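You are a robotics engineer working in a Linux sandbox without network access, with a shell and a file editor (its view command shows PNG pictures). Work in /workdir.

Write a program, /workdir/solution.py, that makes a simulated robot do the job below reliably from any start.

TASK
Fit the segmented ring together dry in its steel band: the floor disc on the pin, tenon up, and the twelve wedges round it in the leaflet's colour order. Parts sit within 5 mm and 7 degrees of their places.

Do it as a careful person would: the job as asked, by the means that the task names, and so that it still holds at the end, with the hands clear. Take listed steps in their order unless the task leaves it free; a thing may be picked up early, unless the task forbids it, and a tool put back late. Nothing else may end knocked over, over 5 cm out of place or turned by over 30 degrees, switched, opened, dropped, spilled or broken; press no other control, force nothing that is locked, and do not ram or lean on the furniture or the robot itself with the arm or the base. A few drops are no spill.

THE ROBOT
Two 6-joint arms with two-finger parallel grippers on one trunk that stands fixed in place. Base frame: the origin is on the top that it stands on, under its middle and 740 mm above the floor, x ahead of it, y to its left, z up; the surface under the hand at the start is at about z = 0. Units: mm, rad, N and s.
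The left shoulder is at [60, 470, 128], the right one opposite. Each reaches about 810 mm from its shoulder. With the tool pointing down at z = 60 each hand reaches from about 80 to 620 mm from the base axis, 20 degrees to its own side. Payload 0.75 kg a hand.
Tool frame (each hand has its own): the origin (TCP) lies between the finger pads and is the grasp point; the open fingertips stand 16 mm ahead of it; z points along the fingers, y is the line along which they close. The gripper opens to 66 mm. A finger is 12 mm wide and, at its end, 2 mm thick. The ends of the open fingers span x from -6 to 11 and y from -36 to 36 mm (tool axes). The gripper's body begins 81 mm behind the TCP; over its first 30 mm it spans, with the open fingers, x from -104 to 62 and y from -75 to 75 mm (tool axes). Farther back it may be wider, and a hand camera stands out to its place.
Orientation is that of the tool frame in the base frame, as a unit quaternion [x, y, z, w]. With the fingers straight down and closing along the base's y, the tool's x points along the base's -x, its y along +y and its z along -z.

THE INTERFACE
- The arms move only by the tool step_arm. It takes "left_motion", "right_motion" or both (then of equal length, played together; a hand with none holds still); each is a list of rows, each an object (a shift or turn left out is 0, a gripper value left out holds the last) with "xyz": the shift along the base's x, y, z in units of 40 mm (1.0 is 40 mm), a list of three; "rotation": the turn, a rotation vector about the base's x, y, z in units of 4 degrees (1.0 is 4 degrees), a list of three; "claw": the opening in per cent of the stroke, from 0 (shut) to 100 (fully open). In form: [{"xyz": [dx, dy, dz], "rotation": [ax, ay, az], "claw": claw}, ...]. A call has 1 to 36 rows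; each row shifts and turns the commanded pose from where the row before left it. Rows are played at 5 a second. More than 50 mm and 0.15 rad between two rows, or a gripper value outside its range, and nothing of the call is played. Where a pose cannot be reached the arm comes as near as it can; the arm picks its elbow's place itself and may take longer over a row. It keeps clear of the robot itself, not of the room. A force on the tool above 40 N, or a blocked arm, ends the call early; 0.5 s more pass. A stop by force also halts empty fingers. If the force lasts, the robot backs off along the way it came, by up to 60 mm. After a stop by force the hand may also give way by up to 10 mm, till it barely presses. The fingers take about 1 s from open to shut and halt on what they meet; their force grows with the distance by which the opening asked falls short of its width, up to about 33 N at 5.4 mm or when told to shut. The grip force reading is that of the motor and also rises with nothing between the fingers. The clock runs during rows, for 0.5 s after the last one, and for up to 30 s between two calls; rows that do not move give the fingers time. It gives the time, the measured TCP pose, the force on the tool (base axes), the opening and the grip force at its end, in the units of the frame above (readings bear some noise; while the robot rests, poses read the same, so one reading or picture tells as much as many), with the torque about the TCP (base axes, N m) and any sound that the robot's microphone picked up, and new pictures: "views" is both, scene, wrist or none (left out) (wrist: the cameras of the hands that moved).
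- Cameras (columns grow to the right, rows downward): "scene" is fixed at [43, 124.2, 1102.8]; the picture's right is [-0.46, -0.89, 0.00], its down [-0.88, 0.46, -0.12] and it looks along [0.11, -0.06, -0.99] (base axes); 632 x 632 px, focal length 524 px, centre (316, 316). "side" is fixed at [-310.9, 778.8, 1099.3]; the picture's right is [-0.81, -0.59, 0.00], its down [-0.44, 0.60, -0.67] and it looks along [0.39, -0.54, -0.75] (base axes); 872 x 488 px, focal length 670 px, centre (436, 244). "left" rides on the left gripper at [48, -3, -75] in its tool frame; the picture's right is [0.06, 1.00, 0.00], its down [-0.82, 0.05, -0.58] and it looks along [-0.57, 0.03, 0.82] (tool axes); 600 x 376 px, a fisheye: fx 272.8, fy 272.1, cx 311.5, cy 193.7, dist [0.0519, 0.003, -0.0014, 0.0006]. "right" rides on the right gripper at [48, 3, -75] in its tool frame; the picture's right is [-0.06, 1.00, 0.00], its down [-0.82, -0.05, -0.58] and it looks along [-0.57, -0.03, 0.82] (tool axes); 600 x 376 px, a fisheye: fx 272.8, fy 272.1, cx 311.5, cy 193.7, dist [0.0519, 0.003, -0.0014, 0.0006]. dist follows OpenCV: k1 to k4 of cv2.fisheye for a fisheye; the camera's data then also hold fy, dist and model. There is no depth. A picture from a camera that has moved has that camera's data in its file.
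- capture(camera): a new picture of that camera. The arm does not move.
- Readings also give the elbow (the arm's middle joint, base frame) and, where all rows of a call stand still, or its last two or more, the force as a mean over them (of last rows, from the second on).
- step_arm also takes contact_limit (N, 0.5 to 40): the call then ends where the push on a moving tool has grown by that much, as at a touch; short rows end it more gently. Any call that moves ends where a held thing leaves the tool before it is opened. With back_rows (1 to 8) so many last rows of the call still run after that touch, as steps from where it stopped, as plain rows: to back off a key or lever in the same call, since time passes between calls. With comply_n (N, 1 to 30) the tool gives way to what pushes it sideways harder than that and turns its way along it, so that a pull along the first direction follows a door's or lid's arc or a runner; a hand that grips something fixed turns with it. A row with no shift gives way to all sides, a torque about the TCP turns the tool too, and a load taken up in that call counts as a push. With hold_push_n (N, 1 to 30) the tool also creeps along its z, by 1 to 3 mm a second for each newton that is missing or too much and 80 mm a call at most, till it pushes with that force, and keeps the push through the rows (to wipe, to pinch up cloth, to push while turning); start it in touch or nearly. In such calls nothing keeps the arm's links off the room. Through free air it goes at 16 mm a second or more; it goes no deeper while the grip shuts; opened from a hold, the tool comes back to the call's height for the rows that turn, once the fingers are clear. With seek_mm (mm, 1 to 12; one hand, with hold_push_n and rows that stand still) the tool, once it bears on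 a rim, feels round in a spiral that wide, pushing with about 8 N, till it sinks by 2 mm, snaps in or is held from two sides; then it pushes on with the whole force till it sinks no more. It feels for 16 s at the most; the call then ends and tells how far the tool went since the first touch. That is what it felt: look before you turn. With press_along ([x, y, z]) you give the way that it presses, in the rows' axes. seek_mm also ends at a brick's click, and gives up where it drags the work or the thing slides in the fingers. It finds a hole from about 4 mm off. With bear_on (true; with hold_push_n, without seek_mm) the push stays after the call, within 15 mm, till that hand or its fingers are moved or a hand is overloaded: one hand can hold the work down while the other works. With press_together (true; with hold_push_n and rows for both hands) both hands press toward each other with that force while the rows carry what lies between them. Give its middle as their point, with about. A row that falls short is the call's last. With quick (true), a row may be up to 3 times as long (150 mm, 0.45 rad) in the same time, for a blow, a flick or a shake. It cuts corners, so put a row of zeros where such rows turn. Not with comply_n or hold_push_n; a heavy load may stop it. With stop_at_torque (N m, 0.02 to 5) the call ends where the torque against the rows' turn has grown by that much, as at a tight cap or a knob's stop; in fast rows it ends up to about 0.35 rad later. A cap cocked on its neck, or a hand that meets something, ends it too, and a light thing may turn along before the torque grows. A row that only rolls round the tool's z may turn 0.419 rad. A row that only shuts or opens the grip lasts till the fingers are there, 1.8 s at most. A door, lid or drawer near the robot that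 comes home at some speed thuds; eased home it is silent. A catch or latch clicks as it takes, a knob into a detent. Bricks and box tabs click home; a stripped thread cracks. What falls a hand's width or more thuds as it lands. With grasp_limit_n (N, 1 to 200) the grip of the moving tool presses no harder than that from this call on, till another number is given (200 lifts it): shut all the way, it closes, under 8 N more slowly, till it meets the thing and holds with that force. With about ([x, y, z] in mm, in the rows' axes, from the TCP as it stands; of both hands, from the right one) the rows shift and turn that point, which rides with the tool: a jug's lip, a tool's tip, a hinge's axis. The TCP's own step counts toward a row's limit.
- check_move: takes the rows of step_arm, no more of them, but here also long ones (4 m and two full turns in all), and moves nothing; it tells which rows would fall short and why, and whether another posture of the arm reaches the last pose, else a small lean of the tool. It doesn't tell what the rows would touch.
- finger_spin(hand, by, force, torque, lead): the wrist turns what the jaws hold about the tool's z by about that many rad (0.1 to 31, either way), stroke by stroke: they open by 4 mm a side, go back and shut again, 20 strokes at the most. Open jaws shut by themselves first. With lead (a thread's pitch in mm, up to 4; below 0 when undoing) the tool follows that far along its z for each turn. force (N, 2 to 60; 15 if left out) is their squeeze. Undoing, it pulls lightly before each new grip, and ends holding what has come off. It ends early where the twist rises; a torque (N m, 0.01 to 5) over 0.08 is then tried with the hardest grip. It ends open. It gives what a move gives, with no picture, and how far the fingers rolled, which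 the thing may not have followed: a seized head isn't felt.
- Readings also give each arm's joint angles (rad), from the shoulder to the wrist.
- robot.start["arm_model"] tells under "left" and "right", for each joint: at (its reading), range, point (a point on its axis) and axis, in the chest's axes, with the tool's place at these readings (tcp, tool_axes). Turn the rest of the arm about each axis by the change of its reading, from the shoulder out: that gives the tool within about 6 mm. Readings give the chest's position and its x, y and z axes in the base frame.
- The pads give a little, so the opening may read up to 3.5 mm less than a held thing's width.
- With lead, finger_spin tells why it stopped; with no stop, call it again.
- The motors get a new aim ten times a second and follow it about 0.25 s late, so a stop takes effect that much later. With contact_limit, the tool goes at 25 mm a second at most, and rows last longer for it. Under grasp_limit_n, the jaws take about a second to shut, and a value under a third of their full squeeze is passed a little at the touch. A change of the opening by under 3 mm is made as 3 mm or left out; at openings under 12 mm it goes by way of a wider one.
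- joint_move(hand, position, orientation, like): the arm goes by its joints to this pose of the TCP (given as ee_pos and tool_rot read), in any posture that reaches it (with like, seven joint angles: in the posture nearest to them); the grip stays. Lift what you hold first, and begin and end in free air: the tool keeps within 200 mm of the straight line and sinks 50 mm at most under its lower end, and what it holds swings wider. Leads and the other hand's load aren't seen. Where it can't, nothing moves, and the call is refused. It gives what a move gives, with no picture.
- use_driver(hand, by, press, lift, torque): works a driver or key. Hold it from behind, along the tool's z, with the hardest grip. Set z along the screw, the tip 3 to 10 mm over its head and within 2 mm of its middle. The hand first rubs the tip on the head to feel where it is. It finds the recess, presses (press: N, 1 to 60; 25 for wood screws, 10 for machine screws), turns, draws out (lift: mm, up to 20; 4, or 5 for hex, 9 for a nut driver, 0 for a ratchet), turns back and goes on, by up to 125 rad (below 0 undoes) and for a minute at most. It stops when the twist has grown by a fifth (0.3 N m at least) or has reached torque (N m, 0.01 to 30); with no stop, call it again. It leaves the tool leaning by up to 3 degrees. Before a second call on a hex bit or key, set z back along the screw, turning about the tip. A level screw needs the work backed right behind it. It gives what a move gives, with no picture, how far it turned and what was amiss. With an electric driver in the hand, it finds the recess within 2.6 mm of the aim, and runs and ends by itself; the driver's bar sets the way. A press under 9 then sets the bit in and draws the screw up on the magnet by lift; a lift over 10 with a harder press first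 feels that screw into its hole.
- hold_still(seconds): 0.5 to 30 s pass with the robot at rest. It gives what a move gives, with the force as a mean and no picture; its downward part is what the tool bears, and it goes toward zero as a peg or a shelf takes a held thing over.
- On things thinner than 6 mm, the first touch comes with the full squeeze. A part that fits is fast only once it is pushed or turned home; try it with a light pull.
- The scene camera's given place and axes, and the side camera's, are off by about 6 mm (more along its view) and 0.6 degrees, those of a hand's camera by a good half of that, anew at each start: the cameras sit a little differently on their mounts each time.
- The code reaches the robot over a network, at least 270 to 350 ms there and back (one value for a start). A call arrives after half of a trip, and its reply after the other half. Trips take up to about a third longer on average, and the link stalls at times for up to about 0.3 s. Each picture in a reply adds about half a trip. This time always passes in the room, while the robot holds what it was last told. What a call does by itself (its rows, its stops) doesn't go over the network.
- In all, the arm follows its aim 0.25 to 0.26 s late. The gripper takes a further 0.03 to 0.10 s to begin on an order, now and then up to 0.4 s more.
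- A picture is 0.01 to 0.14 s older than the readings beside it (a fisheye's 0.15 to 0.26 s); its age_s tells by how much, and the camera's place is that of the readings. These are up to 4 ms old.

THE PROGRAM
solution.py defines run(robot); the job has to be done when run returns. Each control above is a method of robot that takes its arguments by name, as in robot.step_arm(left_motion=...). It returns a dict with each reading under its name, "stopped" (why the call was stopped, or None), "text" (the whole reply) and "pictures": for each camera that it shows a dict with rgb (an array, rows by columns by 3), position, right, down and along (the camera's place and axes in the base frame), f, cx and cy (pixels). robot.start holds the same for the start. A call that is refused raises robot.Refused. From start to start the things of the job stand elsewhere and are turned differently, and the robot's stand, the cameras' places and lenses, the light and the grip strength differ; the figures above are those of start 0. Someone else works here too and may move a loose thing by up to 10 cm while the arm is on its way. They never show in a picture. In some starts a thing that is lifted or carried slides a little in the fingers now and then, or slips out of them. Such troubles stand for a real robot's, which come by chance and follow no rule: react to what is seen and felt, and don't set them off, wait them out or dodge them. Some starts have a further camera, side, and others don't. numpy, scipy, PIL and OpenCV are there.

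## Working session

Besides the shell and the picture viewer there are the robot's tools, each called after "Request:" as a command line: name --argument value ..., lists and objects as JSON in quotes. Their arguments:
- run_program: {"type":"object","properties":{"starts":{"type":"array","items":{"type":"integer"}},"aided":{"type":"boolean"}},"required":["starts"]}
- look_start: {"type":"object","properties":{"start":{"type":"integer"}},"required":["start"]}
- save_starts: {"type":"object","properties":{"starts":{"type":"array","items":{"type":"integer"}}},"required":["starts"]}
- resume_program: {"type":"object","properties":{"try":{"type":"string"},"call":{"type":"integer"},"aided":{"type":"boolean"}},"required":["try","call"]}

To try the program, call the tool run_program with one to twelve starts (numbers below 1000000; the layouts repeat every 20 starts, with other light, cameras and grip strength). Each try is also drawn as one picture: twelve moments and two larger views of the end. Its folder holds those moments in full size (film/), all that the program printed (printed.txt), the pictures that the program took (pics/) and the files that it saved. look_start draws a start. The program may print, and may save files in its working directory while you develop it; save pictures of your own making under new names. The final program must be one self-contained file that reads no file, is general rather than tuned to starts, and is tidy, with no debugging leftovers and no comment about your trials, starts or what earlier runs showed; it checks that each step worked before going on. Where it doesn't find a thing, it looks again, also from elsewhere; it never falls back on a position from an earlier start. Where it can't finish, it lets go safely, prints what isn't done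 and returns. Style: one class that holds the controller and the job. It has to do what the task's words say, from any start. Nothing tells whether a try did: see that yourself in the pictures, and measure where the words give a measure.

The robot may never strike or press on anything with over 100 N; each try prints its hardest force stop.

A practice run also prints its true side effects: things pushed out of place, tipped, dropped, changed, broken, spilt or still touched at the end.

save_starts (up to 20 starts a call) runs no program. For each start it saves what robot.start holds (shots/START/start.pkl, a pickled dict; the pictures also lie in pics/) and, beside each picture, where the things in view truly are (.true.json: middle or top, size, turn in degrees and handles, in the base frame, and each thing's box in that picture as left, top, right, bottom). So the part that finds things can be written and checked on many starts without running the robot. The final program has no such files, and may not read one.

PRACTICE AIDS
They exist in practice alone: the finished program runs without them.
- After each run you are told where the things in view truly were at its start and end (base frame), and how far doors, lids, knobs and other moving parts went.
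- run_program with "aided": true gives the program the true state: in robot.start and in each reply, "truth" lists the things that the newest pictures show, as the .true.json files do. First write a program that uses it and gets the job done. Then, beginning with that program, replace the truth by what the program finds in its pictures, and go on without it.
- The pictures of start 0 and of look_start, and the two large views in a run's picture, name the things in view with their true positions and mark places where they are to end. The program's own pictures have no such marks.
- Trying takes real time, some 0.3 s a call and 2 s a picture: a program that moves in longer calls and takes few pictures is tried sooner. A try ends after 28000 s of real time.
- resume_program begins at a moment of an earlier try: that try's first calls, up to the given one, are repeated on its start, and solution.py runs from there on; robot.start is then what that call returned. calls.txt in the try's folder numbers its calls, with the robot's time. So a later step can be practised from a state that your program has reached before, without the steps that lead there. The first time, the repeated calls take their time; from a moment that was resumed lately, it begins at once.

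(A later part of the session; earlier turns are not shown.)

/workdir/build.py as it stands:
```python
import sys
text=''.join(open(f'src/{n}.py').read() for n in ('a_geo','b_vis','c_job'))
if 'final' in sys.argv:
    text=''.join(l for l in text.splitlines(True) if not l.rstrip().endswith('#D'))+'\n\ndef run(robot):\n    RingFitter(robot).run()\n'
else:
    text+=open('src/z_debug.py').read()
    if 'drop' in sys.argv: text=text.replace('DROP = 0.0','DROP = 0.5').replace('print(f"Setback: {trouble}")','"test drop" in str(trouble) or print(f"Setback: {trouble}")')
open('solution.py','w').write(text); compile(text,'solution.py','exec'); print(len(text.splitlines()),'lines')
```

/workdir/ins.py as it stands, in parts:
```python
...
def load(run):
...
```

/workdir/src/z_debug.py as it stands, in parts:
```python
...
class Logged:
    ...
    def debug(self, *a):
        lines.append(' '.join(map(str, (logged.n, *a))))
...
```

```bash
cd /workdir && python3 build.py drop && (for i in 0 5 10 15; do OMP_NUM_THREADS=1 python3 t_plan.py $i $((i+1)) $((i+2)) $((i+3)) $((i+4)) > tmp/plan_$i.txt 2>&1 & done; wait; cat tmp/plan_0.txt tmp/plan_5.txt tmp/plan_10.txt tmp/plan_15.txt)
```

```text
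1721 lines
0 13 [311.  69.] l r24 l l l l r-16 r r r r r r-8 789 15
1 13 [ 357. -180.] l16>[225.  -0.] r r16 r l-32 r r l32 r r16 r r r r 726 18
2 13 [357.  20.] l l8 l l l l r-8 r r8 r r r r-8 578 13
3 13 [309.  69.] l l l l l l r-16 r r r r r l 757 15
4 13 [358.  70.] l r-32 l l l16 l l16 r8 r r r r8 l8 735 12
5 13 [307.  21.] l l l l* l l l r r r r r r 505 14
6 13 [308.  70.] l l l l l l r-16 r r r r r8 l 626 14
7 13 [358. -30.] l8 r8 l-8 l l l r r r r r-8 r r 687 14
8 13 [308.  71.] l l l l l l* r-16 r r r r r r-8 642 14
9 13 [357. -29.] l8 r24 l8 l l l r r r r r r r 721 14
10 13 [307. -29.] l r r8 l l l l l r r r r r 625 14
11 13 [307. -30.] l r8 l l l r r r r r r r r 655 14
12 13 [358.  70.] l r-32 l8* l l l r-16 r8 r r r r8 l-16 608 13
13 13 [308. -30.] l r l l l l r r r r r r r 698 14
14 13 [257.  19.] l r l l l r8 l r r* r r8 r r 705 15
15 13 [358. -30.] l8 r8 l-8 l l8 l l r r r r r r 766 13
16 13 [259.  20.] l r16 l l-8 l l r r r r r r r 687 15
17 13 [357.  21.] l r24 l l l8 l r-8 r r r r r r-8 670 13
18 13 [307.  70.] l r24 l l24 l l* l r r r r r r-8 732 15
19 13 [358.  70.] l l32 l l l l l r8 r r r* r8 r-16 624 14
```

Request:
run_program --starts '[6,7,8,9,11,13]' --aided true

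```text
start 6: the program ran to its end; ended at 1029 s after 363 calls; force stops 0; side effects: none; picture: runs/012_start6/film.png
truly, at the start (base frame, mm): walnut floor disc middle [479.0, 390.0, 12.0], turned -175.0 degrees; maple wedge middle [306.0, 245.0, 12.0], turned 107.0 degrees; padauk wedge middle [191.0, -169.0, 12.0], turned 103.0 degrees; walnut wedge middle [216.0, -270.0, 12.0], turned 14.0 degrees; maple wedge middle [439.0, -32.0, 12.0], turned -108.0 degrees; padauk wedge middle [174.0, -39.0, 12.0], turned 165.0 degrees; walnut wedge middle [402.0, -209.0, 12.0], turned -3.0 degrees; maple wedge middle [406.0, -286.0, 12.0], turned 147.0 degrees; maple wedge middle [351.0, -92.0, 12.0], turned 85.0 degrees; walnut wedge middle [398.0, 241.0, 12.0], turned -102.0 degrees; maple wedge middle [201.0, 195.0, 12.0], turned 35.0 degrees; maple wedge middle [125.0, 296.0, 12.0], turned 103.0 degrees; padauk wedge middle [340.0, 323.0, 12.0], turned 144.0 degrees; leaflet middle [585.0, 18.0, 133.0], turned -91.0 degrees; small plywood quarter middle [346.0, 600.0, 6.0], turned -90.0 degrees; small plywood quarter middle [451.0, 590.0, 6.0], turned -90.0 degrees
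truly, at the end (base frame, mm): walnut floor disc middle [308.0, 70.0, 30.0], turned -83.0 degrees; maple wedge middle [349.0, -2.0, 30.0], turned -150.0 degrees; padauk wedge middle [238.0, 31.0, 30.0], turned 120.0 degrees; walnut wedge middle [307.0, -13.0, 30.0], turned 180.0 degrees; maple wedge middle [269.0, 142.0, 30.0], turned 29.0 degrees; padauk wedge middle [309.0, 153.0, 30.0], turned -1.0 degrees; walnut wedge middle [238.0, 113.0, 30.0], turned 59.0 degrees; maple wedge middle [226.0, 72.0, 30.0], turned 90.0 degrees; maple wedge middle [266.0, 0.0, 30.0], turned 150.0 degrees; walnut wedge middle [380.0, 111.0, 30.0], turned -60.0 degrees; maple wedge middle [350.0, 141.0, 30.0], turned -30.0 degrees; maple wedge middle [391.0, 70.0, 30.0], turned 90.0 degrees; padauk wedge middle [379.0, 28.0, 30.0], turned -121.0 degrees; small plywood quarter middle [346.0, 600.0, 6.0], turned -90.0 degrees; small plywood quarter middle [241.0, 600.0, 6.0], turned -90.0 degrees; t-nut board middle [288.0, -665.0, 9.0], turned -90.0 degrees
placed 13 drops 6 cpu 147

start 7: the program ran to its end; ended at 1189 s after 444 calls; force stops 0; side effects: none; picture: runs/012_start7/film.png
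truly, at the start (base frame, mm): walnut floor disc middle [494.0, 297.0, 12.0], turned -22.0 degrees; maple wedge middle [137.0, -46.0, 12.0], turned -174.0 degrees; padauk wedge middle [122.0, -172.0, 12.0], turned 147.0 degrees; walnut wedge middle [501.0, -100.0, 12.0], turned -147.0 degrees; maple wedge middle [399.0, -225.0, 12.0], turned -180.0 degrees; padauk wedge middle [473.0, -232.0, 12.0], turned -32.0 degrees; walnut wedge middle [324.0, -206.0, 12.0], turned 2.0 degrees; maple wedge middle [301.0, -341.0, 12.0], turned -27.0 degrees; maple wedge middle [420.0, -377.0, 12.0], turned 128.0 degrees; walnut wedge middle [370.0, 142.0, 12.0], turned 87.0 degrees; maple wedge middle [351.0, 281.0, 12.0], turned 174.0 degrees; maple wedge middle [491.0, 119.0, 12.0], turned 11.0 degrees; padauk wedge middle [298.0, 123.0, 12.0], turned -118.0 degrees; leaflet middle [643.0, -113.0, 133.0], turned -90.0 degrees; small plywood quarter middle [291.0, 500.0, 6.0], turned -90.0 degrees; small plywood quarter middle [396.0, 500.0, 6.0], turned -90.0 degrees
truly, at the end (base frame, mm): walnut floor disc middle [358.0, -30.0, 30.0], turned 92.0 degrees; maple wedge middle [400.0, 40.0, 30.0], turned -29.0 degrees; padauk wedge middle [286.0, -69.0, 30.0], turned 120.0 degrees; walnut wedge middle [357.0, -111.0, 30.0], turned 179.0 degrees; maple wedge middle [276.0, -28.0, 30.0], turned 90.0 degrees; padauk wedge middle [359.0, 52.0, 30.0], turned 0.0 degrees; walnut wedge middle [287.0, 13.0, 30.0], turned 60.0 degrees; maple wedge middle [318.0, 42.0, 30.0], turned 30.0 degrees; maple wedge middle [440.0, -30.0, 30.0], turned -89.0 degrees; walnut wedge middle [430.0, 11.0, 30.0], turned -59.0 degrees; maple wedge middle [398.0, -102.0, 30.0], turned 29.0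 degrees; maple wedge middle [315.0, -100.0, 30.0], turned 150.0 degrees; padauk wedge middle [430.0, -71.0, 30.0], turned 60.0 degrees; small plywood quarter middle [291.0, 500.0, 6.0], turned -90.0 degrees; small plywood quarter middle [396.0, 500.0, 6.0], turned -90.0 degrees; small plywood quarter middle [501.0, 490.0, 6.0], turned -90.0 degrees
placed 13 drops 7 cpu 126

start 8: the program ran to its end; ended at 470 s after 168 calls; force stops 0; side effects: none; picture: runs/012_start8/film.png
truly, at the start (base frame, mm): walnut floor disc middle [275.0, 274.0, 12.0], turned -110.0 degrees; maple wedge middle [99.0, -196.0, 12.0], turned -27.0 degrees; padauk wedge middle [202.0, -107.0, 12.0], turned 177.0 degrees; walnut wedge middle [195.0, -245.0, 12.0], turned 27.0 degrees; maple wedge middle [434.0, 8.0, 12.0], turned -169.0 degrees; padauk wedge middle [309.0, -162.0, 12.0], turned 35.0 degrees; walnut wedge middle [395.0, -129.0, 12.0], turned 30.0 degrees; maple wedge middle [408.0, -260.0, 12.0], turned 126.0 degrees; maple wedge middle [411.0, -60.0, 12.0], turned -18.0 degrees; walnut wedge middle [126.0, 187.0, 12.0], turned 61.0 degrees; maple wedge middle [188.0, 412.0, 12.0], turned -104.0 degrees; maple wedge middle [415.0, 352.0, 12.0], turned 62.0 degrees; padauk wedge middle [554.0, 322.0, 12.0], turned -95.0 degrees; leaflet middle [588.0, 5.0, 133.0], turned -89.0 degrees; small plywood quarter middle [346.0, 600.0, 6.0], turned -90.0 degrees; small plywood quarter middle [241.0, 600.0, 6.0], turned -90.0 degrees
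truly, at the end (base frame, mm): walnut floor disc middle [308.0, 70.0, 30.0], turned -19.0 degrees; maple wedge middle [99.0, -196.0, 12.0], turned -27.0 degrees; padauk wedge middle [202.0, -107.0, 12.0], turned 177.0 degrees; walnut wedge middle [195.0, -245.0, 12.0], turned 27.0 degrees; maple wedge middle [390.0, 69.0, 30.0], turned -89.0 degrees; padauk wedge middle [309.0, -162.0, 12.0], turned 35.0 degrees; walnut wedge middle [395.0, -129.0, 12.0], turned 30.0 degrees; maple wedge middle [408.0, -260.0, 12.0], turned 126.0 degrees; maple wedge middle [411.0, -60.0, 12.0], turned -18.0 degrees; walnut wedge middle [379.0, 110.0, 30.0], turned -59.0 degrees; maple wedge middle [188.0, 412.0, 12.0], turned -104.0 degrees; maple wedge middle [350.0, 141.0, 30.0], turned 151.0 degrees; padauk wedge middle [308.0, 152.0, 30.0], turned 1.0 degrees; small plywood quarter middle [241.0, 600.0, 6.0], turned -90.0 degrees; small plywood quarter middle [346.0, 600.0, 6.0], turned -90.0 degrees; t-nut board middle [288.0, -665.0, 9.0], turned -90.0 degrees
Setback: the left arm cannot go there: left hand would fall short: row 11 (row 11: the arm would meet the robot's body; short by 13.0 mm and 0.017 rad; no clear posture reaches the last pose from here)
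Setback: the left arm stopped: no reach
Setback: the left arm stopped: no reach
Setback: the left arm stopped: no reach
Setback: the left arm stopped: no reach
Setback: the left arm stopped: no reach
Setback: the left arm stopped: no reach
Setback: the left arm stopped: no reach
Setback: the left arm stopped: no reach
Setback: the left arm stopped: no reach
Setback: the left arm stopped: no reach
Setback: the left arm stopped: no reach
Setback: the left arm stopped: no reach
Setback: the left arm stopped: no reach
Setback: the left arm stopped: no reach
Setback: the left arm stopped: no reach
Setback: the left arm stopped: no reach
Setback: the left arm stopped: no reach
Setback: the left arm stopped: no reach
placed 5 drops 2 cpu 59

start 9: the program ran to its end; ended at 1339 s after 322 calls; force stops 0; side effects: none; picture: runs/012_start9/film.png
truly, at the start (base frame, mm): walnut floor disc middle [485.0, 238.0, 12.0], turned 108.0 degrees; maple wedge middle [182.0, -59.0, 12.0], turned -115.0 degrees; padauk wedge middle [314.0, -182.0, 12.0], turned 10.0 degrees; walnut wedge middle [379.0, -317.0, 12.0], turned 78.0 degrees; maple wedge middle [202.0, -164.0, 12.0], turned -144.0 degrees; padauk wedge middle [277.0, -328.0, 12.0], turned -90.0 degrees; walnut wedge middle [401.0, -225.0, 12.0], turned 2.0 degrees; maple wedge middle [485.0, -202.0, 12.0], turned -37.0 degrees; maple wedge middle [604.0, -345.0, 12.0], turned -111.0 degrees; walnut wedge middle [289.0, 133.0, 12.0], turned 120.0 degrees; maple wedge middle [330.0, 277.0, 12.0], turned 47.0 degrees; maple wedge middle [417.0, 109.0, 12.0], turned -37.0 degrees; padauk wedge middle [182.0, 214.0, 12.0], turned -51.0 degrees; leaflet middle [641.0, -81.0, 133.0], turned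 -92.0 degrees; small plywood quarter middle [291.0, 500.0, 6.0], turned -90.0 degrees; small plywood quarter middle [396.0, 500.0, 6.0], turned -90.0 degrees
truly, at the end (base frame, mm): walnut floor disc middle [358.0, -30.0, 30.0], turned -122.0 degrees; maple wedge middle [182.0, -59.0, 12.0], turned -115.0 degrees; padauk wedge middle [314.0, -182.0, 12.0], turned 10.0 degrees; walnut wedge middle [379.0, -317.0, 12.0], turned 78.0 degrees; maple wedge middle [202.0, -164.0, 12.0], turned -144.0 degrees; padauk wedge middle [277.0, -328.0, 12.0], turned -90.0 degrees; walnut wedge middle [401.0, -225.0, 12.0], turned 2.0 degrees; maple wedge middle [485.0, -202.0, 12.0], turned -37.0 degrees; maple wedge middle [441.0, -30.0, 30.0], turned -90.0 degrees; walnut wedge middle [429.0, 11.0, 30.0], turned -60.0 degrees; maple wedge middle [371.0, 120.0, 15.0], turned 160.0 degrees; maple wedge middle [399.0, 41.0, 30.0], turned -29.0 degrees; padauk wedge middle [358.0, 51.0, 30.0], turned 1.0 degrees; small plywood quarter middle [291.0, 500.0, 6.0], turned -90.0 degrees; small plywood quarter middle [396.0, 500.0, 6.0], turned -90.0 degrees; small plywood quarter middle [501.0, 490.0, 6.0], turned -90.0 degrees
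placed 5 drops 7 cpu 470

start 11: the program ran to its end; ended at 1327 s after 429 calls; force stops 0; side effects: none; picture: runs/012_start11/film.png
truly, at the start (base frame, mm): walnut floor disc middle [353.0, 314.0, 12.0], turned 90.0 degrees; maple wedge middle [243.0, -154.0, 12.0], turned -171.0 degrees; padauk wedge middle [467.0, -329.0, 12.0], turned 171.0 degrees; walnut wedge middle [206.0, -355.0, 12.0], turned 10.0 degrees; maple wedge middle [265.0, -418.0, 12.0], turned -31.0 degrees; padauk wedge middle [121.0, -164.0, 12.0], turned -46.0 degrees; walnut wedge middle [296.0, -230.0, 12.0], turned -33.0 degrees; maple wedge middle [448.0, -195.0, 12.0], turned -155.0 degrees; maple wedge middle [152.0, -257.0, 12.0], turned 104.0 degrees; walnut wedge middle [146.0, 162.0, 12.0], turned 41.0 degrees; maple wedge middle [185.0, 301.0, 12.0], turned -82.0 degrees; maple wedge middle [154.0, -103.0, 12.0], turned 1.0 degrees; padauk wedge middle [337.0, 144.0, 12.0], turned 94.0 degrees; leaflet middle [597.0, -46.0, 133.0], turned -91.0 degrees; small plywood quarter middle [346.0, 500.0, 6.0], turned -90.0 degrees; small plywood quarter middle [241.0, 500.0, 6.0], turned -90.0 degrees
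truly, at the end (base frame, mm): walnut floor disc middle [308.0, -30.0, 30.0], turned 93.0 degrees; maple wedge middle [348.0, -101.0, 30.0], turned -150.0 degrees; padauk wedge middle [380.0, -71.0, 30.0], turned -120.0 degrees; walnut wedge middle [237.0, 12.0, 30.0], turned 60.0 degrees; maple wedge middle [226.0, -29.0, 30.0], turned 90.0 degrees; padauk wedge middle [236.0, -70.0, 30.0], turned -61.0 degrees; walnut wedge middle [306.0, -112.0, 30.0], turned 0.0 degrees; maple wedge middle [390.0, -30.0, 30.0], turned -89.0 degrees; maple wedge middle [268.0, 41.0, 30.0], turned 30.0 degrees; walnut wedge middle [380.0, 10.0, 30.0], turned -59.0 degrees; maple wedge middle [349.0, 40.0, 30.0], turned -29.0 degrees; maple wedge middle [265.0, -101.0, 30.0], turned 149.0 degrees; padauk wedge middle [308.0, 53.0, 30.0], turned 0.0 degrees; small plywood quarter middle [241.0, 500.0, 6.0], turned -90.0 degrees; small plywood quarter middle [346.0, 500.0, 6.0], turned -90.0 degrees; small plywood quarter middle [451.0, 490.0, 6.0], turned -90.0 degrees
placed 13 drops 7 cpu 302

start 13: the program ran to its end; ended at 1365 s after 429 calls; force stops 0; side effects: none; picture: runs/012_start13/film.png
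truly, at the start (base frame, mm): walnut floor disc middle [478.0, 290.0, 12.0], turned -79.0 degrees; maple wedge middle [319.0, -212.0, 12.0], turned 38.0 degrees; padauk wedge middle [463.0, -186.0, 12.0], turned -68.0 degrees; walnut wedge middle [200.0, -163.0, 12.0], turned 150.0 degrees; maple wedge middle [479.0, -396.0, 12.0], turned 96.0 degrees; padauk wedge middle [388.0, -154.0, 12.0], turned -96.0 degrees; walnut wedge middle [405.0, -254.0, 12.0], turned -87.0 degrees; maple wedge middle [461.0, -106.0, 12.0], turned -92.0 degrees; maple wedge middle [238.0, -389.0, 12.0], turned 73.0 degrees; walnut wedge middle [402.0, 89.0, 12.0], turned 100.0 degrees; maple wedge middle [221.0, 121.0, 12.0], turned -156.0 degrees; maple wedge middle [224.0, 302.0, 12.0], turned -37.0 degrees; padauk wedge middle [427.0, 171.0, 12.0], turned 166.0 degrees; leaflet middle [603.0, -134.0, 133.0], turned -90.0 degrees; small plywood quarter middle [346.0, 500.0, 6.0], turned -90.0 degrees
truly, at the end (base frame, mm): walnut floor disc middle [308.0, -30.0, 30.0], turned -44.0 degrees; maple wedge middle [267.0, -100.0, 30.0], turned 149.0 degrees; padauk wedge middle [237.0, -69.0, 30.0], turned 120.0 degrees; walnut wedge middle [237.0, 12.0, 30.0], turned 60.0 degrees; maple wedge middle [349.0, -102.0, 30.0], turned -150.0 degrees; padauk wedge middle [380.0, -71.0, 30.0], turned -120.0 degrees; walnut wedge middle [380.0, 11.0, 30.0], turned -60.0 degrees; maple wedge middle [390.0, -30.0, 30.0], turned -90.0 degrees; maple wedge middle [226.0, -29.0, 30.0], turned 90.0 degrees; walnut wedge middle [308.0, -111.0, 30.0], turned -1.0 degrees; maple wedge middle [267.0, 41.0, 30.0], turned 30.0 degrees; maple wedge middle [349.0, 40.0, 30.0], turned -30.0 degrees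; padauk wedge middle [308.0, 52.0, 30.0], turned 0.0 degrees; small plywood quarter middle [241.0, 500.0, 6.0], turned -90.0 degrees; small plywood quarter middle [346.0, 500.0, 6.0], turned -90.0 degrees; small plywood quarter middle [451.0, 490.0, 6.0], turned -90.0 degrees
placed 13 drops 7 cpu 308
```

```bash
cd /workdir && grep -nE "PLAN|TROUBLE|askew|seen|survey|locate" runs/012_start8/debug.txt | cut -c1-220 | tail -45; echo; tail -32 runs/012_start8/calls.txt | cut -c1-260 | head -14
```

```text
126:116 TROUBLE the left arm cannot go there: left hand would fall short: row 11 (row 11: the arm would meet the robot's body; short by 13.0 mm and 0.017 rad; no clear posture reaches the last pose from here)
127:116 PLAN 2 2 left -1 0 () [394.7 213.5  29.9] [352.7 145.5  46.8]
128:118  locate maple 0.8 84 0.95 [396.9 215.5  12.3]
129:118 seen maple [396.9 215.5  12.3] 0.8 0 45.8 0.11400409726099459
154:130 PLAN 3 3 left 1 0 () [554.8 332.2  29. ] [307.1 157.7  46.8]
155:132  locate padauk 0.87 88 1.0 [555.8 327.7  11.9]
156:132 seen padauk [555.8 327.7  11.9] 2.4 3 45.8 0.21215637249033742
183:145 PLAN 4 4 left 1 0 () [189.2 421.2  29. ] [266.4 145.5  46.8]
184:148 TROUBLE the left arm stopped: no reach
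185:148 PLAN 4 4 left -1 0 () [188.5 416.2  29. ] [270.7 148.   46.8]
186:149 TROUBLE the left arm stopped: no reach
187:149 PLAN 4 4 left -1 8 () [188.3 414.7  28.5] [272.  148.7  46.3]
188:150 TROUBLE the left arm stopped: no reach
189:150 PLAN 4 4 left 1 0 () [189.2 421.2  29. ] [266.4 145.5  46.8]
190:151 TROUBLE the left arm stopped: no reach
191:151 PLAN 4 4 left 1 -8 () [189.  419.6  29.2] [267.7 146.3  47. ]
192:152 TROUBLE the left arm stopped: no reach
193:152 PLAN 4 4 left 1 8 () [189.4 422.7  28.5] [265.1 144.7  46.3]
194:153 TROUBLE the left arm stopped: no reach
195:153 PLAN 4 4 left -1 -8 () [188.7 417.8  29.2] [269.4 147.2  47. ]
196:154 TROUBLE the left arm stopped: no reach
197:154 PLAN 4 4 left -1 0 () [188.5 416.2  29. ] [270.7 148.   46.8]
198:155 TROUBLE the left arm stopped: no reach
199:155 PLAN 4 4 left -1 8 () [188.3 414.7  28.5] [272.  148.7  46.3]
200:156 TROUBLE the left arm stopped: no reach
201:156 PLAN 4 4 left 1 0 () [189.2 421.2  29. ] [266.4 145.5  46.8]
202:157 TROUBLE the left arm stopped: no reach
203:157 PLAN 4 4 left 1 -8 () [189.  419.6  29.2] [267.7 146.3  47. ]
204:158 TROUBLE the left arm stopped: no reach
205:158 PLAN 4 4 left -1 16 () [188.1 413.3  27.9] [273.3 149.4  45.7]
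206:159  locate maple 0.79 58 1.0 [189.7 418.4  12.4]
207:159 seen maple [189.7 418.4  12.4] 0.6 6 45.8 0.28608364251254254
208:160 TROUBLE the left arm stopped: no reach
209:160 PLAN 4 4 left 1 -16 () [189.6 417.8  29.7] [269.1 147.   47.1]
210:161 TROUBLE the left arm stopped: no reach
211:161 PLAN 4 4 left 1 8 () [190.7 422.3  29. ] [265.1 144.7  46.3]
212:162 TROUBLE the left arm stopped: no reach
213:162 PLAN 4 4 left -1 -8 () [189.5 417.5  29.7] [269.4 147.2  47. ]
214:163 TROUBLE the left arm stopped: no reach
215:163 PLAN 4 4 left 1 16 () [191.  423.7  28.3] [263.8 144.   45.7]
216:164 TROUBLE the left arm stopped: no reach
217:164 PLAN 4 4 left -1 -16 () [189.9 419.   29.7] [268.  146.4  47.1]
218:165 TROUBLE the left arm stopped: no reach
219:165 PLAN 4 4 left -1 0 () [189.2 416.   29.4] [270.7 148.   46.8]
220:166 TROUBLE the left arm stopped: no reach

137 371.0 s step_arm
138 371.6 s check_move
139 379.8 s step_arm
140 381.8 s step_arm
141 383.9 s step_arm
142 386.8 s step_arm
143 392.0 s step_arm
144 395.5 s step_arm
145 398.0 s step_arm
146 399.4 s check_move
147 407.4 s step_arm
148 408.5 s step_arm
149 410.6 s step_arm
150 416.6 s step_arm
```

```bash
cd /workdir && grep -nE "PLAN|TROUBLE|askew|seen|survey|locate|gone" runs/012_start9/debug.txt | cut -c1-170 | sed -n '40,110p'
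```

```text
137:128  askew 0.73 95 0.89 [368.2 107.   14.6] 90
138:128 PLAN 2 2 left -1 0 () [422.4  97.7  29. ] [402.8  30.3  46.8]
139:129  locate maple 0.65 76 0.92 [419.1 100.5  12. ]
140:129 seen maple [419.1 100.5  12. ] 1.9 3 45.8 0.11441744921588248
165:141 PLAN 3 3 left -1 0 () [184.8 201.4  29. ] [362.   42.2  46.8]
166:143  locate padauk 0.89 81 0.92 [182.7 203.2  10.1]
167:143 seen padauk [182.7 203.2  10.1] 2.0 0 45.8 0.11738921382773784
172:151 TROUBLE the left arm stopped: test drop
173:153  locate padauk 0.01 0 0.0 [295.7 115.6  12. ]
174:153  askew 0.02 0 0.0 [295.7 115.6  12. ] 0
175:155  locate padauk 0.82 95 1.0 [222.6 184.3  11. ]
176:155 PLAN 3 3 left 1 0 () [222.6 186.8  28. ] [357.   42.1  46.8]
177:157  locate padauk 0.87 88 1.0 [223.1 184.7  10.1]
178:157 seen padauk [223.1 184.7  10.1] 1.2 0 45.8 0.11777322909469759
183:165 TROUBLE the left arm stopped: test drop
184:167  locate padauk 0.0 0 0.0 [325.4  62.3  29.8]
185:167  askew 0.11 0 0.0 [325.4  62.3  29.8] 0
186:169  locate padauk 0.87 96 1.0 [293.5 144.5  11.2]
187:169 PLAN 3 3 left 1 8 () [297.1 146.3  27.7] [355.5  42.1  46.3]
188:171  locate padauk 0.88 73 0.96 [293.6 144.4  11.3]
189:171 seen padauk [293.6 144.4  11.3] 0.2 1 45.8 0.10625619517112658
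194:179 TROUBLE the left arm stopped: test drop
195:181  locate padauk 0.59 32 0.41 [339.6  40.8  30.1]
196:181  askew 0.77 51 0.83 [334.8  40.8  36.9] 90
197:181 PLAN 3 None left -1 -32 (1,) [332.3  43.7  53.5] False
198:183  locate padauk 0.49 52 0.0 [343.6  41.9  32.7]
199:183  askew 0.63 92 0.88 [337.6  39.4  35.8] 79
200:183 seen padauk [337.6  39.4  35.8] 2.7 13 66.0 0.2500136688161693
206:194  locate padauk 0.87 73 0.96 [300.3 119.5  12.1]
207:194 PLAN 3 3 left -1 -8 () [300.  118.6  29.3] [360.4  42.1  47. ]
208:195  locate padauk 0.86 86 0.98 [300.  119.7  10.8]
209:195  locate maple 0.52 42 0.43 [374.  106.7  12.1]
210:195 seen padauk [300.  119.7  10.8] 1.4 0 45.8 0.13105279651834104
237:207 PLAN 4 4 left -1 0 () [497.9 441.1  29. ] [320.8  32.1  46.8]
238:209  locate maple 0.16 13 0.05 [595.2 516.3  10.8]
239:209  askew 0.2 37 0.34 [577.6 526.8  18.2] 77
240:209  locate maple 0.52 38 0.44 [509.5 444.5  11.4]
241:209  askew 0.63 47 0.61 [505.5 443.8  32. ] 7
242:209 seen maple [505.5 443.8  32. ] 20.8 7 45.8 0.09548903215611412
243:210  gone 41 0.5338241540764802
244:211 PLAN 4 4 left 1 0 () [506.6 440.   48.8] [316.4  29.5  46.8]
245:212  locate maple 0.34 14 0.08 [511.4 461.   11.7]
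246:212  askew 0.6 38 0.51 [493.4 454.8  43.2] 21
247:212  locate maple 0.23 14 0.06 [558.2 515.1  10.9]
248:212  askew 0.25 14 0.06 [558.2 515.1  10.9] 0
249:212  locate maple 0.19 5 0.01 [596.  498.9  12.1]
250:212  askew 0.25 19 0.24 [609.  498.1  25. ] 80
251:212  locate maple 0.53 35 0.44 [505.9 447.   11.9]
252:212  askew 0.6 42 0.51 [494.4 445.8  27. ] 90
253:214  locate maple 0.21 26 0.24 [586.8 507.9  12.1]
254:214  askew 0.26 30 0.31 [608.1 513.4  17.4] 90
255:214  locate maple 0.21 18 0.14 [611.3 517.5  12. ]
256:214  askew 0.26 34 0.39 [611.9 518.4  25.6] 70
257:214  locate maple 0.5 38 0.65 [507.9 444.9  12. ]
258:214  askew 0.56 38 0.65 [507.9 444.9  12. ] 0
259:214 PLAN 4 4 left 1 0 () [509.1 447.1  29. ] [316.4  29.5  46.8]
260:216  locate maple 0.2 14 0.07 [594.2 508.9  12. ]
261:216  askew 0.4 31 0.37 [607.1 504.3  45. ] 62
262:216  locate maple 0.21 6 0.01 [560.5 533.8  11.7]
263:216  askew 0.28 28 0.15 [579.4 567.9  40.6] 83
264:216  locate maple 0.5 26 0.23 [507. 443.  13.]
265:216  askew 0.61 49 0.66 [497.4 434.9  47.8] 83
266:216 seen maple [497.4 434.9  47.8] 23.4 167 45.8 inf
267:216 PLAN 4 None left 1 -32 (0,) [498.6 438.8  64.3] False
268:218  locate maple 0.34 15 0.14 [500.6 464.5  11.8]
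269:218  askew 0.64 50 0.56 [506.4 457.7  18.3] 70
270:218 seen maple [506.4 457.7  18.3] 50.2 91 None inf
271:218 PLAN 4 None left 1 16 (1,) [508.6 462.9  34.1] False
272:219  locate maple 0.22 5 0.01 [561.5 520.   12.5]
273:219  askew 0.25 25 0.16 [549.4 538.3  25.2] 66
274:219  locate maple 0.2 13 0.05 [556.4 560.4  11.6]
```

```bash
cd /workdir && cat ins.py && python3 - <<'E'
import pickle,numpy as np
s,log,st=pickle.load(open('runs/012_start8/log.pkl','rb'))
for n in (113,114,115,116,146,147,148,149,150,160):
    name,kw,r=log[n-1]
    print(n,name,{k:(len(v) if isinstance(v,list) else v) for k,v in kw.items()}); print('   ',r['text'][:520].replace('\n',' | ')); print('   ',r.get('left_ee_pos'),r.get('left_joint angles'),r.get('left_elbow'))
print(s['arm_model']['left']['range'])
E
grep -n survey runs/012_start9/debug.txt | cut -c1-700; ls runs/012_start9/pics | sed -n '1,20p'
```

```text
import pickle,glob,os,sys,cv2,numpy as np
def load(run):
    run=glob.glob(f'runs/{run}*')[0] if not os.path.isdir(run) else run
    st,log=pickle.load(open(f'{run}/log.pkl','rb'))[:2]
    files={}
    for f in sorted(glob.glob(f'{run}/pics/*.png'),key=lambda f:int(os.path.basename(f).split('_')[0])):
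        n,c=os.path.basename(f)[:-4].split('_')
        if int(n): files.setdefault(c,[]).append(f)
    for name,kw,r in log:
        for c,p in r.get('pictures',{}).items(): p['file']=files[c].pop(0)
    return st,log
def pic(log,n):
    while not log[n-1][2].get('pictures'): n-=1
    p=dict(list(log[n-1][2]['pictures'].values())[0]); p['rgb']=cv2.imread(p['file'])[:,:,::-1]; return p
def sheet(ims,cols=3,name='tmp/a.png'):
    h=max(i.shape[0] for i in ims); w=max(i.shape[1] for i in ims)
    ims=[cv2.copyMakeBorder(i,0,h-i.shape[0],0,w-i.shape[1],cv2.BORDER_CONSTANT) for i in ims]
    while len(ims)%cols: ims.append(ims[0]*0)
    cv2.imwrite(name,np.vstack([np.hstack(ims[i:i+cols]) for i in range(0,len(ims),cols)]))
if __name__=='__main__':
    st,log=load(sys.argv[1]); ims=[]
    for n in sys.argv[2:]:
        im=pic(log,int(n))['rgb'][:,:,::-1].copy(); cv2.putText(im,n,(5,20),0,.6,(0,255,255),2); ims.append(im)
    sheet(ims,min(3,len(ims)))
113 step_arm {'left_motion': 20, 'views': 'wrist'}
    clock: 313.8 | left_ee_pos: [380.0, 105.0, 47.7] | left_tool_rot: [0.473, 0.878, 0.048, -0.045] | left_contact_force: [1.2, -1.4, 7.6] | left_mean force: [0.64, -0.98, 5.34] | left_ft_torque: [0.12, 0.24, 0.05] | left_opening: 28.7 | left_gripper_force: 32.8 | left_joint angles: [0.874, 0.621, 0.0, 1.258, -0.058, 1.381, -0.101] | left_elbow: [202.9, 299.0, 337.0] | right_ee_pos: [287.7, -477.9, 220.1] | right_tool_rot: [-0.298, 0.954, -0.02, 0.006] | right_contact_force: [0.2, 0.0, 0.6] | right_mean force: [0.3, -0.03, -0.13] | right_ft_torqu
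    [380.0, 105.0, 47.7] [0.874, 0.621, 0.0, 1.258, -0.058, 1.381, -0.101] [202.9, 299.0, 337.0]
114 step_arm {'left_motion': 5, 'views': 'none'}
    clock: 316.0 | left_ee_pos: [380.0, 105.7, 46.6] | left_tool_rot: [0.474, 0.878, 0.049, -0.045] | left_contact_force: [1.1, -1.2, 2.9] | left_mean force: [0.82, -1.22, 2.58] | left_ft_torque: [0.07, 0.13, 0.01] | left_opening: 42.9 | left_gripper_force: 0.2 | left_joint angles: [0.874, 0.623, 0.0, 1.262, -0.059, 1.377, -0.101] | left_elbow: [202.9, 299.0, 337.0] | right_ee_pos: [287.7, -477.9, 220.1] | right_tool_rot: [-0.298, 0.954, -0.02, 0.006] | right_contact_force: [0.1, -0.2, -0.4] | right_mean force: [0.05, 0.14, 0.02] | right_ft_torqu
    [380.0, 105.7, 46.6] [0.874, 0.623, 0.0, 1.262, -0.059, 1.377, -0.101] [202.9, 299.0, 337.0]
115 step_arm {'left_motion': 7, 'views': 'wrist'}
    clock: 318.3 | left_ee_pos: [381.2, 104.2, 76.9] | left_tool_rot: [0.469, 0.881, 0.049, -0.045] | left_contact_force: [-1.1, -0.1, -3.6] | left_mean force: [0.49, -0.29, -3.35] | left_ft_torque: [-0.1, -0.12, -0.01] | left_opening: 42.9 | left_gripper_force: 0.1 | left_joint angles: [0.874, 0.599, 0.0, 1.197, -0.058, 1.466, -0.096] | left_elbow: [200.1, 301.9, 342.1] | right_ee_pos: [287.7, -477.9, 220.1] | right_tool_rot: [-0.298, 0.954, -0.02, 0.006] | right_contact_force: [0.3, -0.4, 0.4] | right_mean force: [0.05, 0.1, 0.2] | right_ft_tor
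    [381.2, 104.2, 76.9] [0.874, 0.599, 0.0, 1.197, -0.058, 1.466, -0.096] [200.1, 301.9, 342.1]
116 check_move {'left_motion': 13}
    left hand would fall short: row 11 (row 11: the arm would meet the robot's body; short by 13.0 mm and 0.017 rad; no clear posture reaches the last pose from here)
    None None None
146 check_move {'left_motion': 36}
    every row is in reach
    None None None
147 step_arm {'left_motion': 36, 'views': 'none'}
    clock: 407.4 | left_ee_pos: [193.9, 405.0, 79.8] | left_tool_rot: [-0.59, 0.807, -0.002, 0.017] | left_contact_force: [2.8, -2.0, 0.7] | left_ft_torque: [-0.11, -0.12, 0.0] | left_opening: 47.8 | left_gripper_force: 0.0 | left_joint angles: [0.489, -0.623, 0.0, 2.63, -0.03, 1.115, 1.765] | left_elbow: [-51.9, 529.9, 406.1] | right_ee_pos: [287.7, -477.9, 220.1] | right_tool_rot: [-0.299, 0.954, -0.02, 0.006] | right_contact_force: [-0.1, -0.4, -0.2] | right_ft_torque: [0.02, 0.03, -0.01] | right_opening: 66.1 | right_gripper_force: 0.1 | right_
    [193.9, 405.0, 79.8] [0.489, -0.623, 0.0, 2.63, -0.03, 1.115, 1.765] [-51.9, 529.9, 406.1]
148 step_arm {'left_motion': 4, 'views': 'wrist'}
    clock: 408.5 | left_ee_pos: [193.8, 406.2, 79.7] | left_tool_rot: [-0.593, 0.805, -0.002, 0.017] | left_contact_force: [1.5, -0.4, -0.8] | left_ft_torque: [-0.07, -0.13, -0.03] | left_opening: 47.8 | left_gripper_force: 0.1 | left_joint angles: [0.483, -0.625, 0.0, 2.632, -0.03, 1.117, 1.765] | left_elbow: [-53.0, 529.1, 405.9] | left hand out of reach, approached as far as the arm can: row 1 (row 1: the arm would meet the robot's body; short by 7.0 mm and 0.122 rad) | right_ee_pos: [287.7, -477.9, 220.1] | right_tool_rot: [-0.299, 0.95
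    [193.8, 406.2, 79.7] [0.483, -0.625, 0.0, 2.632, -0.03, 1.117, 1.765] [-53.0, 529.1, 405.9]
149 step_arm {'left_motion': 27, 'views': 'wrist'}
    clock: 410.6 | left_ee_pos: [193.4, 406.4, 79.5] | left_tool_rot: [-0.564, 0.826, 0.0, 0.016] | left_contact_force: [1.4, -1.1, 0.5] | left_ft_torque: [-0.05, -0.12, 0.0] | left_opening: 47.8 | left_gripper_force: 0.0 | left_joint angles: [0.483, -0.625, 0.0, 2.634, -0.03, 1.117, 1.695] | left_elbow: [-53.0, 529.1, 405.9] | left hand out of reach, approached as far as the arm can: row 2 (row 2: the arm would meet the robot's body; short by 3.0 mm and 0.105 rad) | right_ee_pos: [287.7, -477.9, 220.1] | right_tool_rot: [-0.299, 0.954, -0.
    [193.4, 406.4, 79.5] [0.483, -0.625, 0.0, 2.634, -0.03, 1.117, 1.695] [-53.0, 529.1, 405.9]
150 step_arm {'left_motion': 27, 'views': 'wrist'}
    clock: 416.6 | left_ee_pos: [188.0, 399.0, 79.9] | left_tool_rot: [0.604, 0.795, 0.064, -0.014] | left_contact_force: [1.6, -9.5, -2.6] | left_ft_torque: [0.16, 0.07, 0.35] | left_opening: 47.8 | left_gripper_force: 0.4 | left_joint angles: [0.681, -0.595, 0.0, 2.621, -0.14, 1.152, -0.56] | left_elbow: [-32.0, 545.1, 409.8] | left hand out of reach, approached as far as the arm can: row 22 (row 22: the arm would meet the robot's body; short by 0.0 mm and 0.052 rad) | right_ee_pos: [287.7, -477.9, 220.1] | right_tool_rot: [-0.299, 0.954,
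    [188.0, 399.0, 79.9] [0.681, -0.595, 0.0, 2.621, -0.14, 1.152, -0.56] [-32.0, 545.1, 409.8]
160 step_arm {'left_motion': 6, 'views': 'wrist'}
    clock: 448.1 | left_ee_pos: [187.4, 388.5, 80.3] | left_tool_rot: [0.732, 0.665, 0.125, -0.084] | left_contact_force: [0.3, -0.7, 2.6] | left_ft_torque: [0.13, 0.1, 0.07] | left_opening: 44.7 | left_gripper_force: 0.1 | left_joint angles: [0.888, -0.457, 0.0, 2.56, -0.255, 1.234, -0.67] | left_elbow: [10.0, 531.0, 423.9] | left hand out of reach, approached as far as the arm can: row 1 (row 1: the arm would meet the robot's body; short by 6.0 mm and 0.017 rad) | right_ee_pos: [287.7, -477.9, 220.1] | right_tool_rot: [-0.299, 0.954, -0.0
    [187.4, 388.5, 80.3] [0.888, -0.457, 0.0, 2.56, -0.255, 1.234, -0.67] [10.0, 531.0, 423.9]
[[-3.05433, 3.05433], [-1.81514, 1.22173], [0.0, 0.0], [0.03491, 3.10669], [-3.05433, 3.05433], [-1.8326, 2.19911], [-3.05433, 3.05433]]
21:34 survey [('d', 485.0, 228.0, 0.92), ('p', 183.0, 203.0, 0.8), ('p', 282.0, -340.0, 0.79), ('w', 383.0, -329.0, 0.78), ('w', 290.0, 122.0, 0.77), ('p', 318.0, -192.0, 0.77), ('w', 406.0, -236.0, 0.76), ('m', 610.0, -357.0, 0.76), ('m', 329.0, 266.0, 0.71), ('m', 420.0, 99.0, 0.7), ('m', 184.0, -71.0, 0.69), ('m', 205.0, -176.0, 0.66), ('m', 490.0, -211.0, 0.64), ('m', 500.0, 439.0, 0.57), ('m', 396.0, 449.0, 0.54), ('m', 299.0, 449.0, 0.49)]
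000_left.json
000_left.png
000_right.json
000_right.png
000_scene.json
000_scene.png
000_side.json
000_side.png
006_scene.json
006_scene.png
007_right.json
007_right.png
008_right.json
008_right.png
011_right.json
011_right.png
013_right.json
013_right.png
015_right.json
015_right.png
```

```bash
cd /workdir && cat > t_loc.py <<'E'
import pickle,numpy as np,re,sys,glob
for d in sorted(glob.glob(f'runs/{sys.argv[1]}_start*')):
    s,log,st=pickle.load(open(d+'/log.pkl','rb')); L=open(d+'/debug.txt').read().splitlines(); out=[]; bad=[]
    for i,l in enumerate(L):
        m=re.match(r'(\d+)  askew ([-\d.]+) (\d+) ([-\d.]+) \[(.*)\] (\d+)',l)
        if not m: continue
        n=int(m[1]); kind=L[i-1].split()[2]; p=np.array(m[5].split(),float); merit=float(m[4])
        k=n
        while 'truth' not in log[k-1][2] or not log[k-1][2].get('pictures'): k-=1
        T=log[k-1][2]['truth']; T=T['things'] if isinstance(T,dict) and 'things' in T else T
        if isinstance(T,dict): T=[t for v in T.values() for t in (v['things'] if isinstance(v,dict) else v)]
        T=[t for t in T if (kind in t['name'] and ('disc' in t['name'])==(kind=='disc'))]
        dd=min([(np.linalg.norm(np.array(t['centre'])-p),t['centre'][2]) for t in T],default=(999,0))
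        if merit>0.4 or dd[0]<25: (out if dd[0]<25 else bad).append(f'{n}:{kind[0]}{merit:.2f}/{dd[0]:.0f}mm/dz{p[2]-dd[1]:.0f}/{m[6]}°' if dd[0]<25 else f'{merit:.2f}')
    print(d,'\n  true',' '.join(out),'\n  false',' '.join(sorted(bad)[::-1][:15]))
E
python3 t_loc.py 012; for s in 6 7 11 13; do echo == $s; grep -E "TROUBLE|INSPECT|survey|gone" runs/012_start$s/debug.txt | cut -c1-150; done
```

```text
runs/012_start11 
  true 47:d0.90/8mm/dz-0/1° 217:m0.84/9mm/dz3/20° 318:m0.90/8mm/dz-1/90° 344:w0.89/8mm/dz-2/90° 346:w0.90/8mm/dz-0/90° 371:m0.88/6mm/dz-2/90° 
  false 0.75 0.74 0.73 0.71 0.69 0.69 0.68 0.68 0.67 0.66 0.65 0.64 0.64 0.64 0.64
runs/012_start13 
  true 48:d0.90/11mm/dz2/1° 126:w0.90/12mm/dz0/89° 263:w0.90/12mm/dz-0/90° 305:w0.54/14mm/dz11/75° 333:w0.89/11mm/dz-1/1° 337:w0.47/9mm/dz8/88° 337:w0.33/18mm/dz17/80° 339:w0.62/12mm/dz-2/72° 340:w0.51/13mm/dz-12/68° 342:w0.60/11mm/dz10/89° 343:w0.59/13mm/dz3/11° 344:w0.35/7mm/dz-3/19° 346:w0.45/17mm/dz14/68° 348:w0.63/11mm/dz7/81° 350:w0.49/15mm/dz11/67° 352:w0.57/11mm/dz7/81° 354:w0.45/21mm/dz19/81° 356:w0.00/25mm/dz-24/0° 357:w0.73/23mm/dz21/85° 362:w0.81/11mm/dz-0/0° 367:w0.75/11mm/dz-0/1° 382:m0.00/12mm/dz0/0° 384:m0.00/12mm/dz2/0° 386:m0.00/12mm/dz-0/0° 387:m0.00/3mm/dz1/0° 388:m0.00/12mm/dz-0/0° 
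  false 
runs/012_start6 
  true 101:m0.90/13mm/dz0/90° 113:m0.01/22mm/dz19/80° 113:m0.12/23mm/dz22/80° 115:m0.84/14mm/dz-2/19° 117:m0.90/13mm/dz3/17° 175:m0.90/13mm/dz-1/87° 177:m0.90/12mm/dz-1/87° 295:m0.88/13mm/dz-1/90° 317:m0.85/13mm/dz1/2° 321:m0.90/13mm/dz2/15° 
  false 0.88 0.77 0.75 0.70 0.70 0.67 0.66 0.58 0.58 0.55
runs/012_start7 
  true 46:d0.90/10mm/dz0/2° 48:d0.83/11mm/dz0/2° 116:m0.80/10mm/dz9/84° 118:m0.82/12mm/dz1/90° 160:p0.89/12mm/dz-1/1° 168:p0.85/11mm/dz-0/90° 170:p0.90/12mm/dz-0/90° 181:p0.90/12mm/dz-1/89° 197:p0.89/11mm/dz-2/1° 226:m0.66/15mm/dz7/71° 228:m0.85/12mm/dz-1/87° 289:m0.74/17mm/dz7/35° 293:m0.85/11mm/dz-1/82° 302:m0.81/12mm/dz0/89° 306:m0.81/12mm/dz-1/90° 334:w0.81/13mm/dz0/11° 351:m0.87/12mm/dz-0/90° 399:p0.90/11mm/dz-1/90° 
  false 0.59 0.44
runs/012_start8 
  true 61:m0.85/6mm/dz2/89° 63:m0.86/6mm/dz-0/90° 103:w0.68/14mm/dz12/13° 105:w0.76/6mm/dz-1/1° 
  false 
runs/012_start9 
  true 46:d0.89/10mm/dz0/2° 48:d0.88/10mm/dz-0/2° 101:w0.72/9mm/dz0/15° 103:w0.77/10mm/dz-1/19° 128:m0.89/10mm/dz-0/90° 181:p0.83/7mm/dz-0/90° 183:p0.88/9mm/dz-1/79° 
  false 0.90 0.86 0.76 0.75 0.73 0.73 0.72 0.72 0.70 0.69 0.68 0.68 0.68 0.67 0.67
== 6
32 survey [('d', 471.0, 400.0, 0.9), ('w', 206.0, -260.0, 0.78), ('w', 390.0, 252.0, 0.78), ('p', 165.0, -29.0, 0.78), ('p', 182.0, -158.0, 0.77), ('p
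57 TROUBLE the left arm stopped: test drop
99 TROUBLE the left arm stopped: test drop
111 TROUBLE the left arm stopped: test drop
146  gone 41 0.531944836385311
173 TROUBLE the left arm stopped: test drop
212 TROUBLE the right arm stopped: test drop
315 TROUBLE the left arm stopped: test drop
361 INSPECT [ 0.  -0.2 -0.8 -0.9 -1.6 -1.4 -1.5 -1.9 -0.7 -1.   0.4 -0.6 -1.2] 6 0.3818121691241757
== 7
34 survey [('d', 490.0, 308.0, 0.89), ('p', 117.0, -161.0, 0.77), ('p', 293.0, 134.0, 0.76), ('p', 469.0, -221.0, 0.75), ('w', 365.0, 154.0, 0.75), ('
44 TROUBLE the left arm stopped: test drop
114 TROUBLE the left arm stopped: test drop
128 TROUBLE the left arm stopped: test drop
156 TROUBLE the left arm stopped: test drop
166 TROUBLE the left arm stopped: test drop
194 TROUBLE the right arm stopped: test drop
224 TROUBLE the left arm stopped: test drop
442 INSPECT [ 0.1 -0.1 -0.5 -1.1 -1.3 -1.1 -1.7 -1.6 -2.  -1.9 -0.5 -1.1  0.4] 7 0.4149983896657082
== 11
33 survey [('d', 356.0, 307.0, 0.91), ('p', 340.0, 138.0, 0.79), ('p', 470.0, -337.0, 0.78), ('p', 124.0, -171.0, 0.78), ('w', 148.0, 155.0, 0.78), ('
43 TROUBLE the left arm stopped: test drop
54 TROUBLE the left arm stopped: test drop
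185 TROUBLE the right arm stopped: test drop
213 TROUBLE the right arm stopped: test drop
314 TROUBLE the right arm stopped: test drop
342 TROUBLE the right arm stopped: test drop
405 TROUBLE the right arm stopped: test drop
426 INSPECT [-0.1 -0.4 -0.2 -0.4 -0.3 -0.9 -1.2 -1.2 -1.8 -1.5 -2.1 -1.1  0.4] 9 0.4241308037216406
== 13
33 survey [('d', 489.0, 294.0, 0.91), ('p', 437.0, 174.0, 0.79), ('p', 475.0, -183.0, 0.79), ('w', 412.0, 92.0, 0.78), ('w', 417.0, -252.0, 0.77), ('w
43 TROUBLE the left arm stopped: test drop
55 TROUBLE the left arm stopped: test drop
69 TROUBLE the right arm stopped: test drop
110 TROUBLE the left arm stopped: test drop
123 TROUBLE the left arm stopped: test drop
212 TROUBLE the right arm stopped: test drop
303 TROUBLE the right arm stopped: test drop
312 survey [('p', 400.0, -151.0, 0.76), ('m', 492.0, -394.0, 0.73)]
313 survey [('p', 400.0, -151.0, 0.76), ('m', 492.0, -394.0, 0.73)]
315 survey [('p', 400.0, -151.0, 0.76), ('m', 492.0, -394.0, 0.73)]
317 survey [('p', 400.0, -151.0, 0.76), ('m', 492.0, -394.0, 0.73), ('w', 225.0, -59.0, 0.51)]
319 survey [('p', 400.0, -151.0, 0.76), ('m', 492.0, -394.0, 0.73), ('w', 225.0, -59.0, 0.51)]
321 survey [('p', 400.0, -151.0, 0.76), ('m', 492.0, -394.0, 0.73), ('w', 225.0, -59.0, 0.51), ('m', 461.0, 525.0, 0.49), ('m', 274.0, 54.0, 0.44)]
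325 survey [('p', 400.0, -151.0, 0.76), ('m', 492.0, -394.0, 0.73), ('w', 225.0, -59.0, 0.51), ('m', 461.0, 525.0, 0.49), ('m', 274.0, 54.0, 0.44)]
327 survey [('p', 400.0, -151.0, 0.76), ('m', 492.0, -394.0, 0.73), ('w', 225.0, -59.0, 0.51), ('m', 461.0, 525.0, 0.49), ('m', 274.0, 54.0, 0.44), ('
329 survey [('p', 400.0, -151.0, 0.76), ('m', 492.0, -394.0, 0.73), ('w', 225.0, -59.0, 0.51), ('m', 461.0, 525.0, 0.49), ('m', 274.0, 54.0, 0.44), ('
331 survey [('p', 400.0, -151.0, 0.76), ('m', 492.0, -394.0, 0.73), ('w', 225.0, -59.0, 0.51), ('m', 461.0, 525.0, 0.49), ('m', 274.0, 54.0, 0.44), ('
426 INSPECT [-0.3  0.1 -0.2 -0.8 -0.2 -0.5 -0.9 -1.1 -1.4 -0.6  0.3 -0.2  0.6] 7 0.3650666565421521
```

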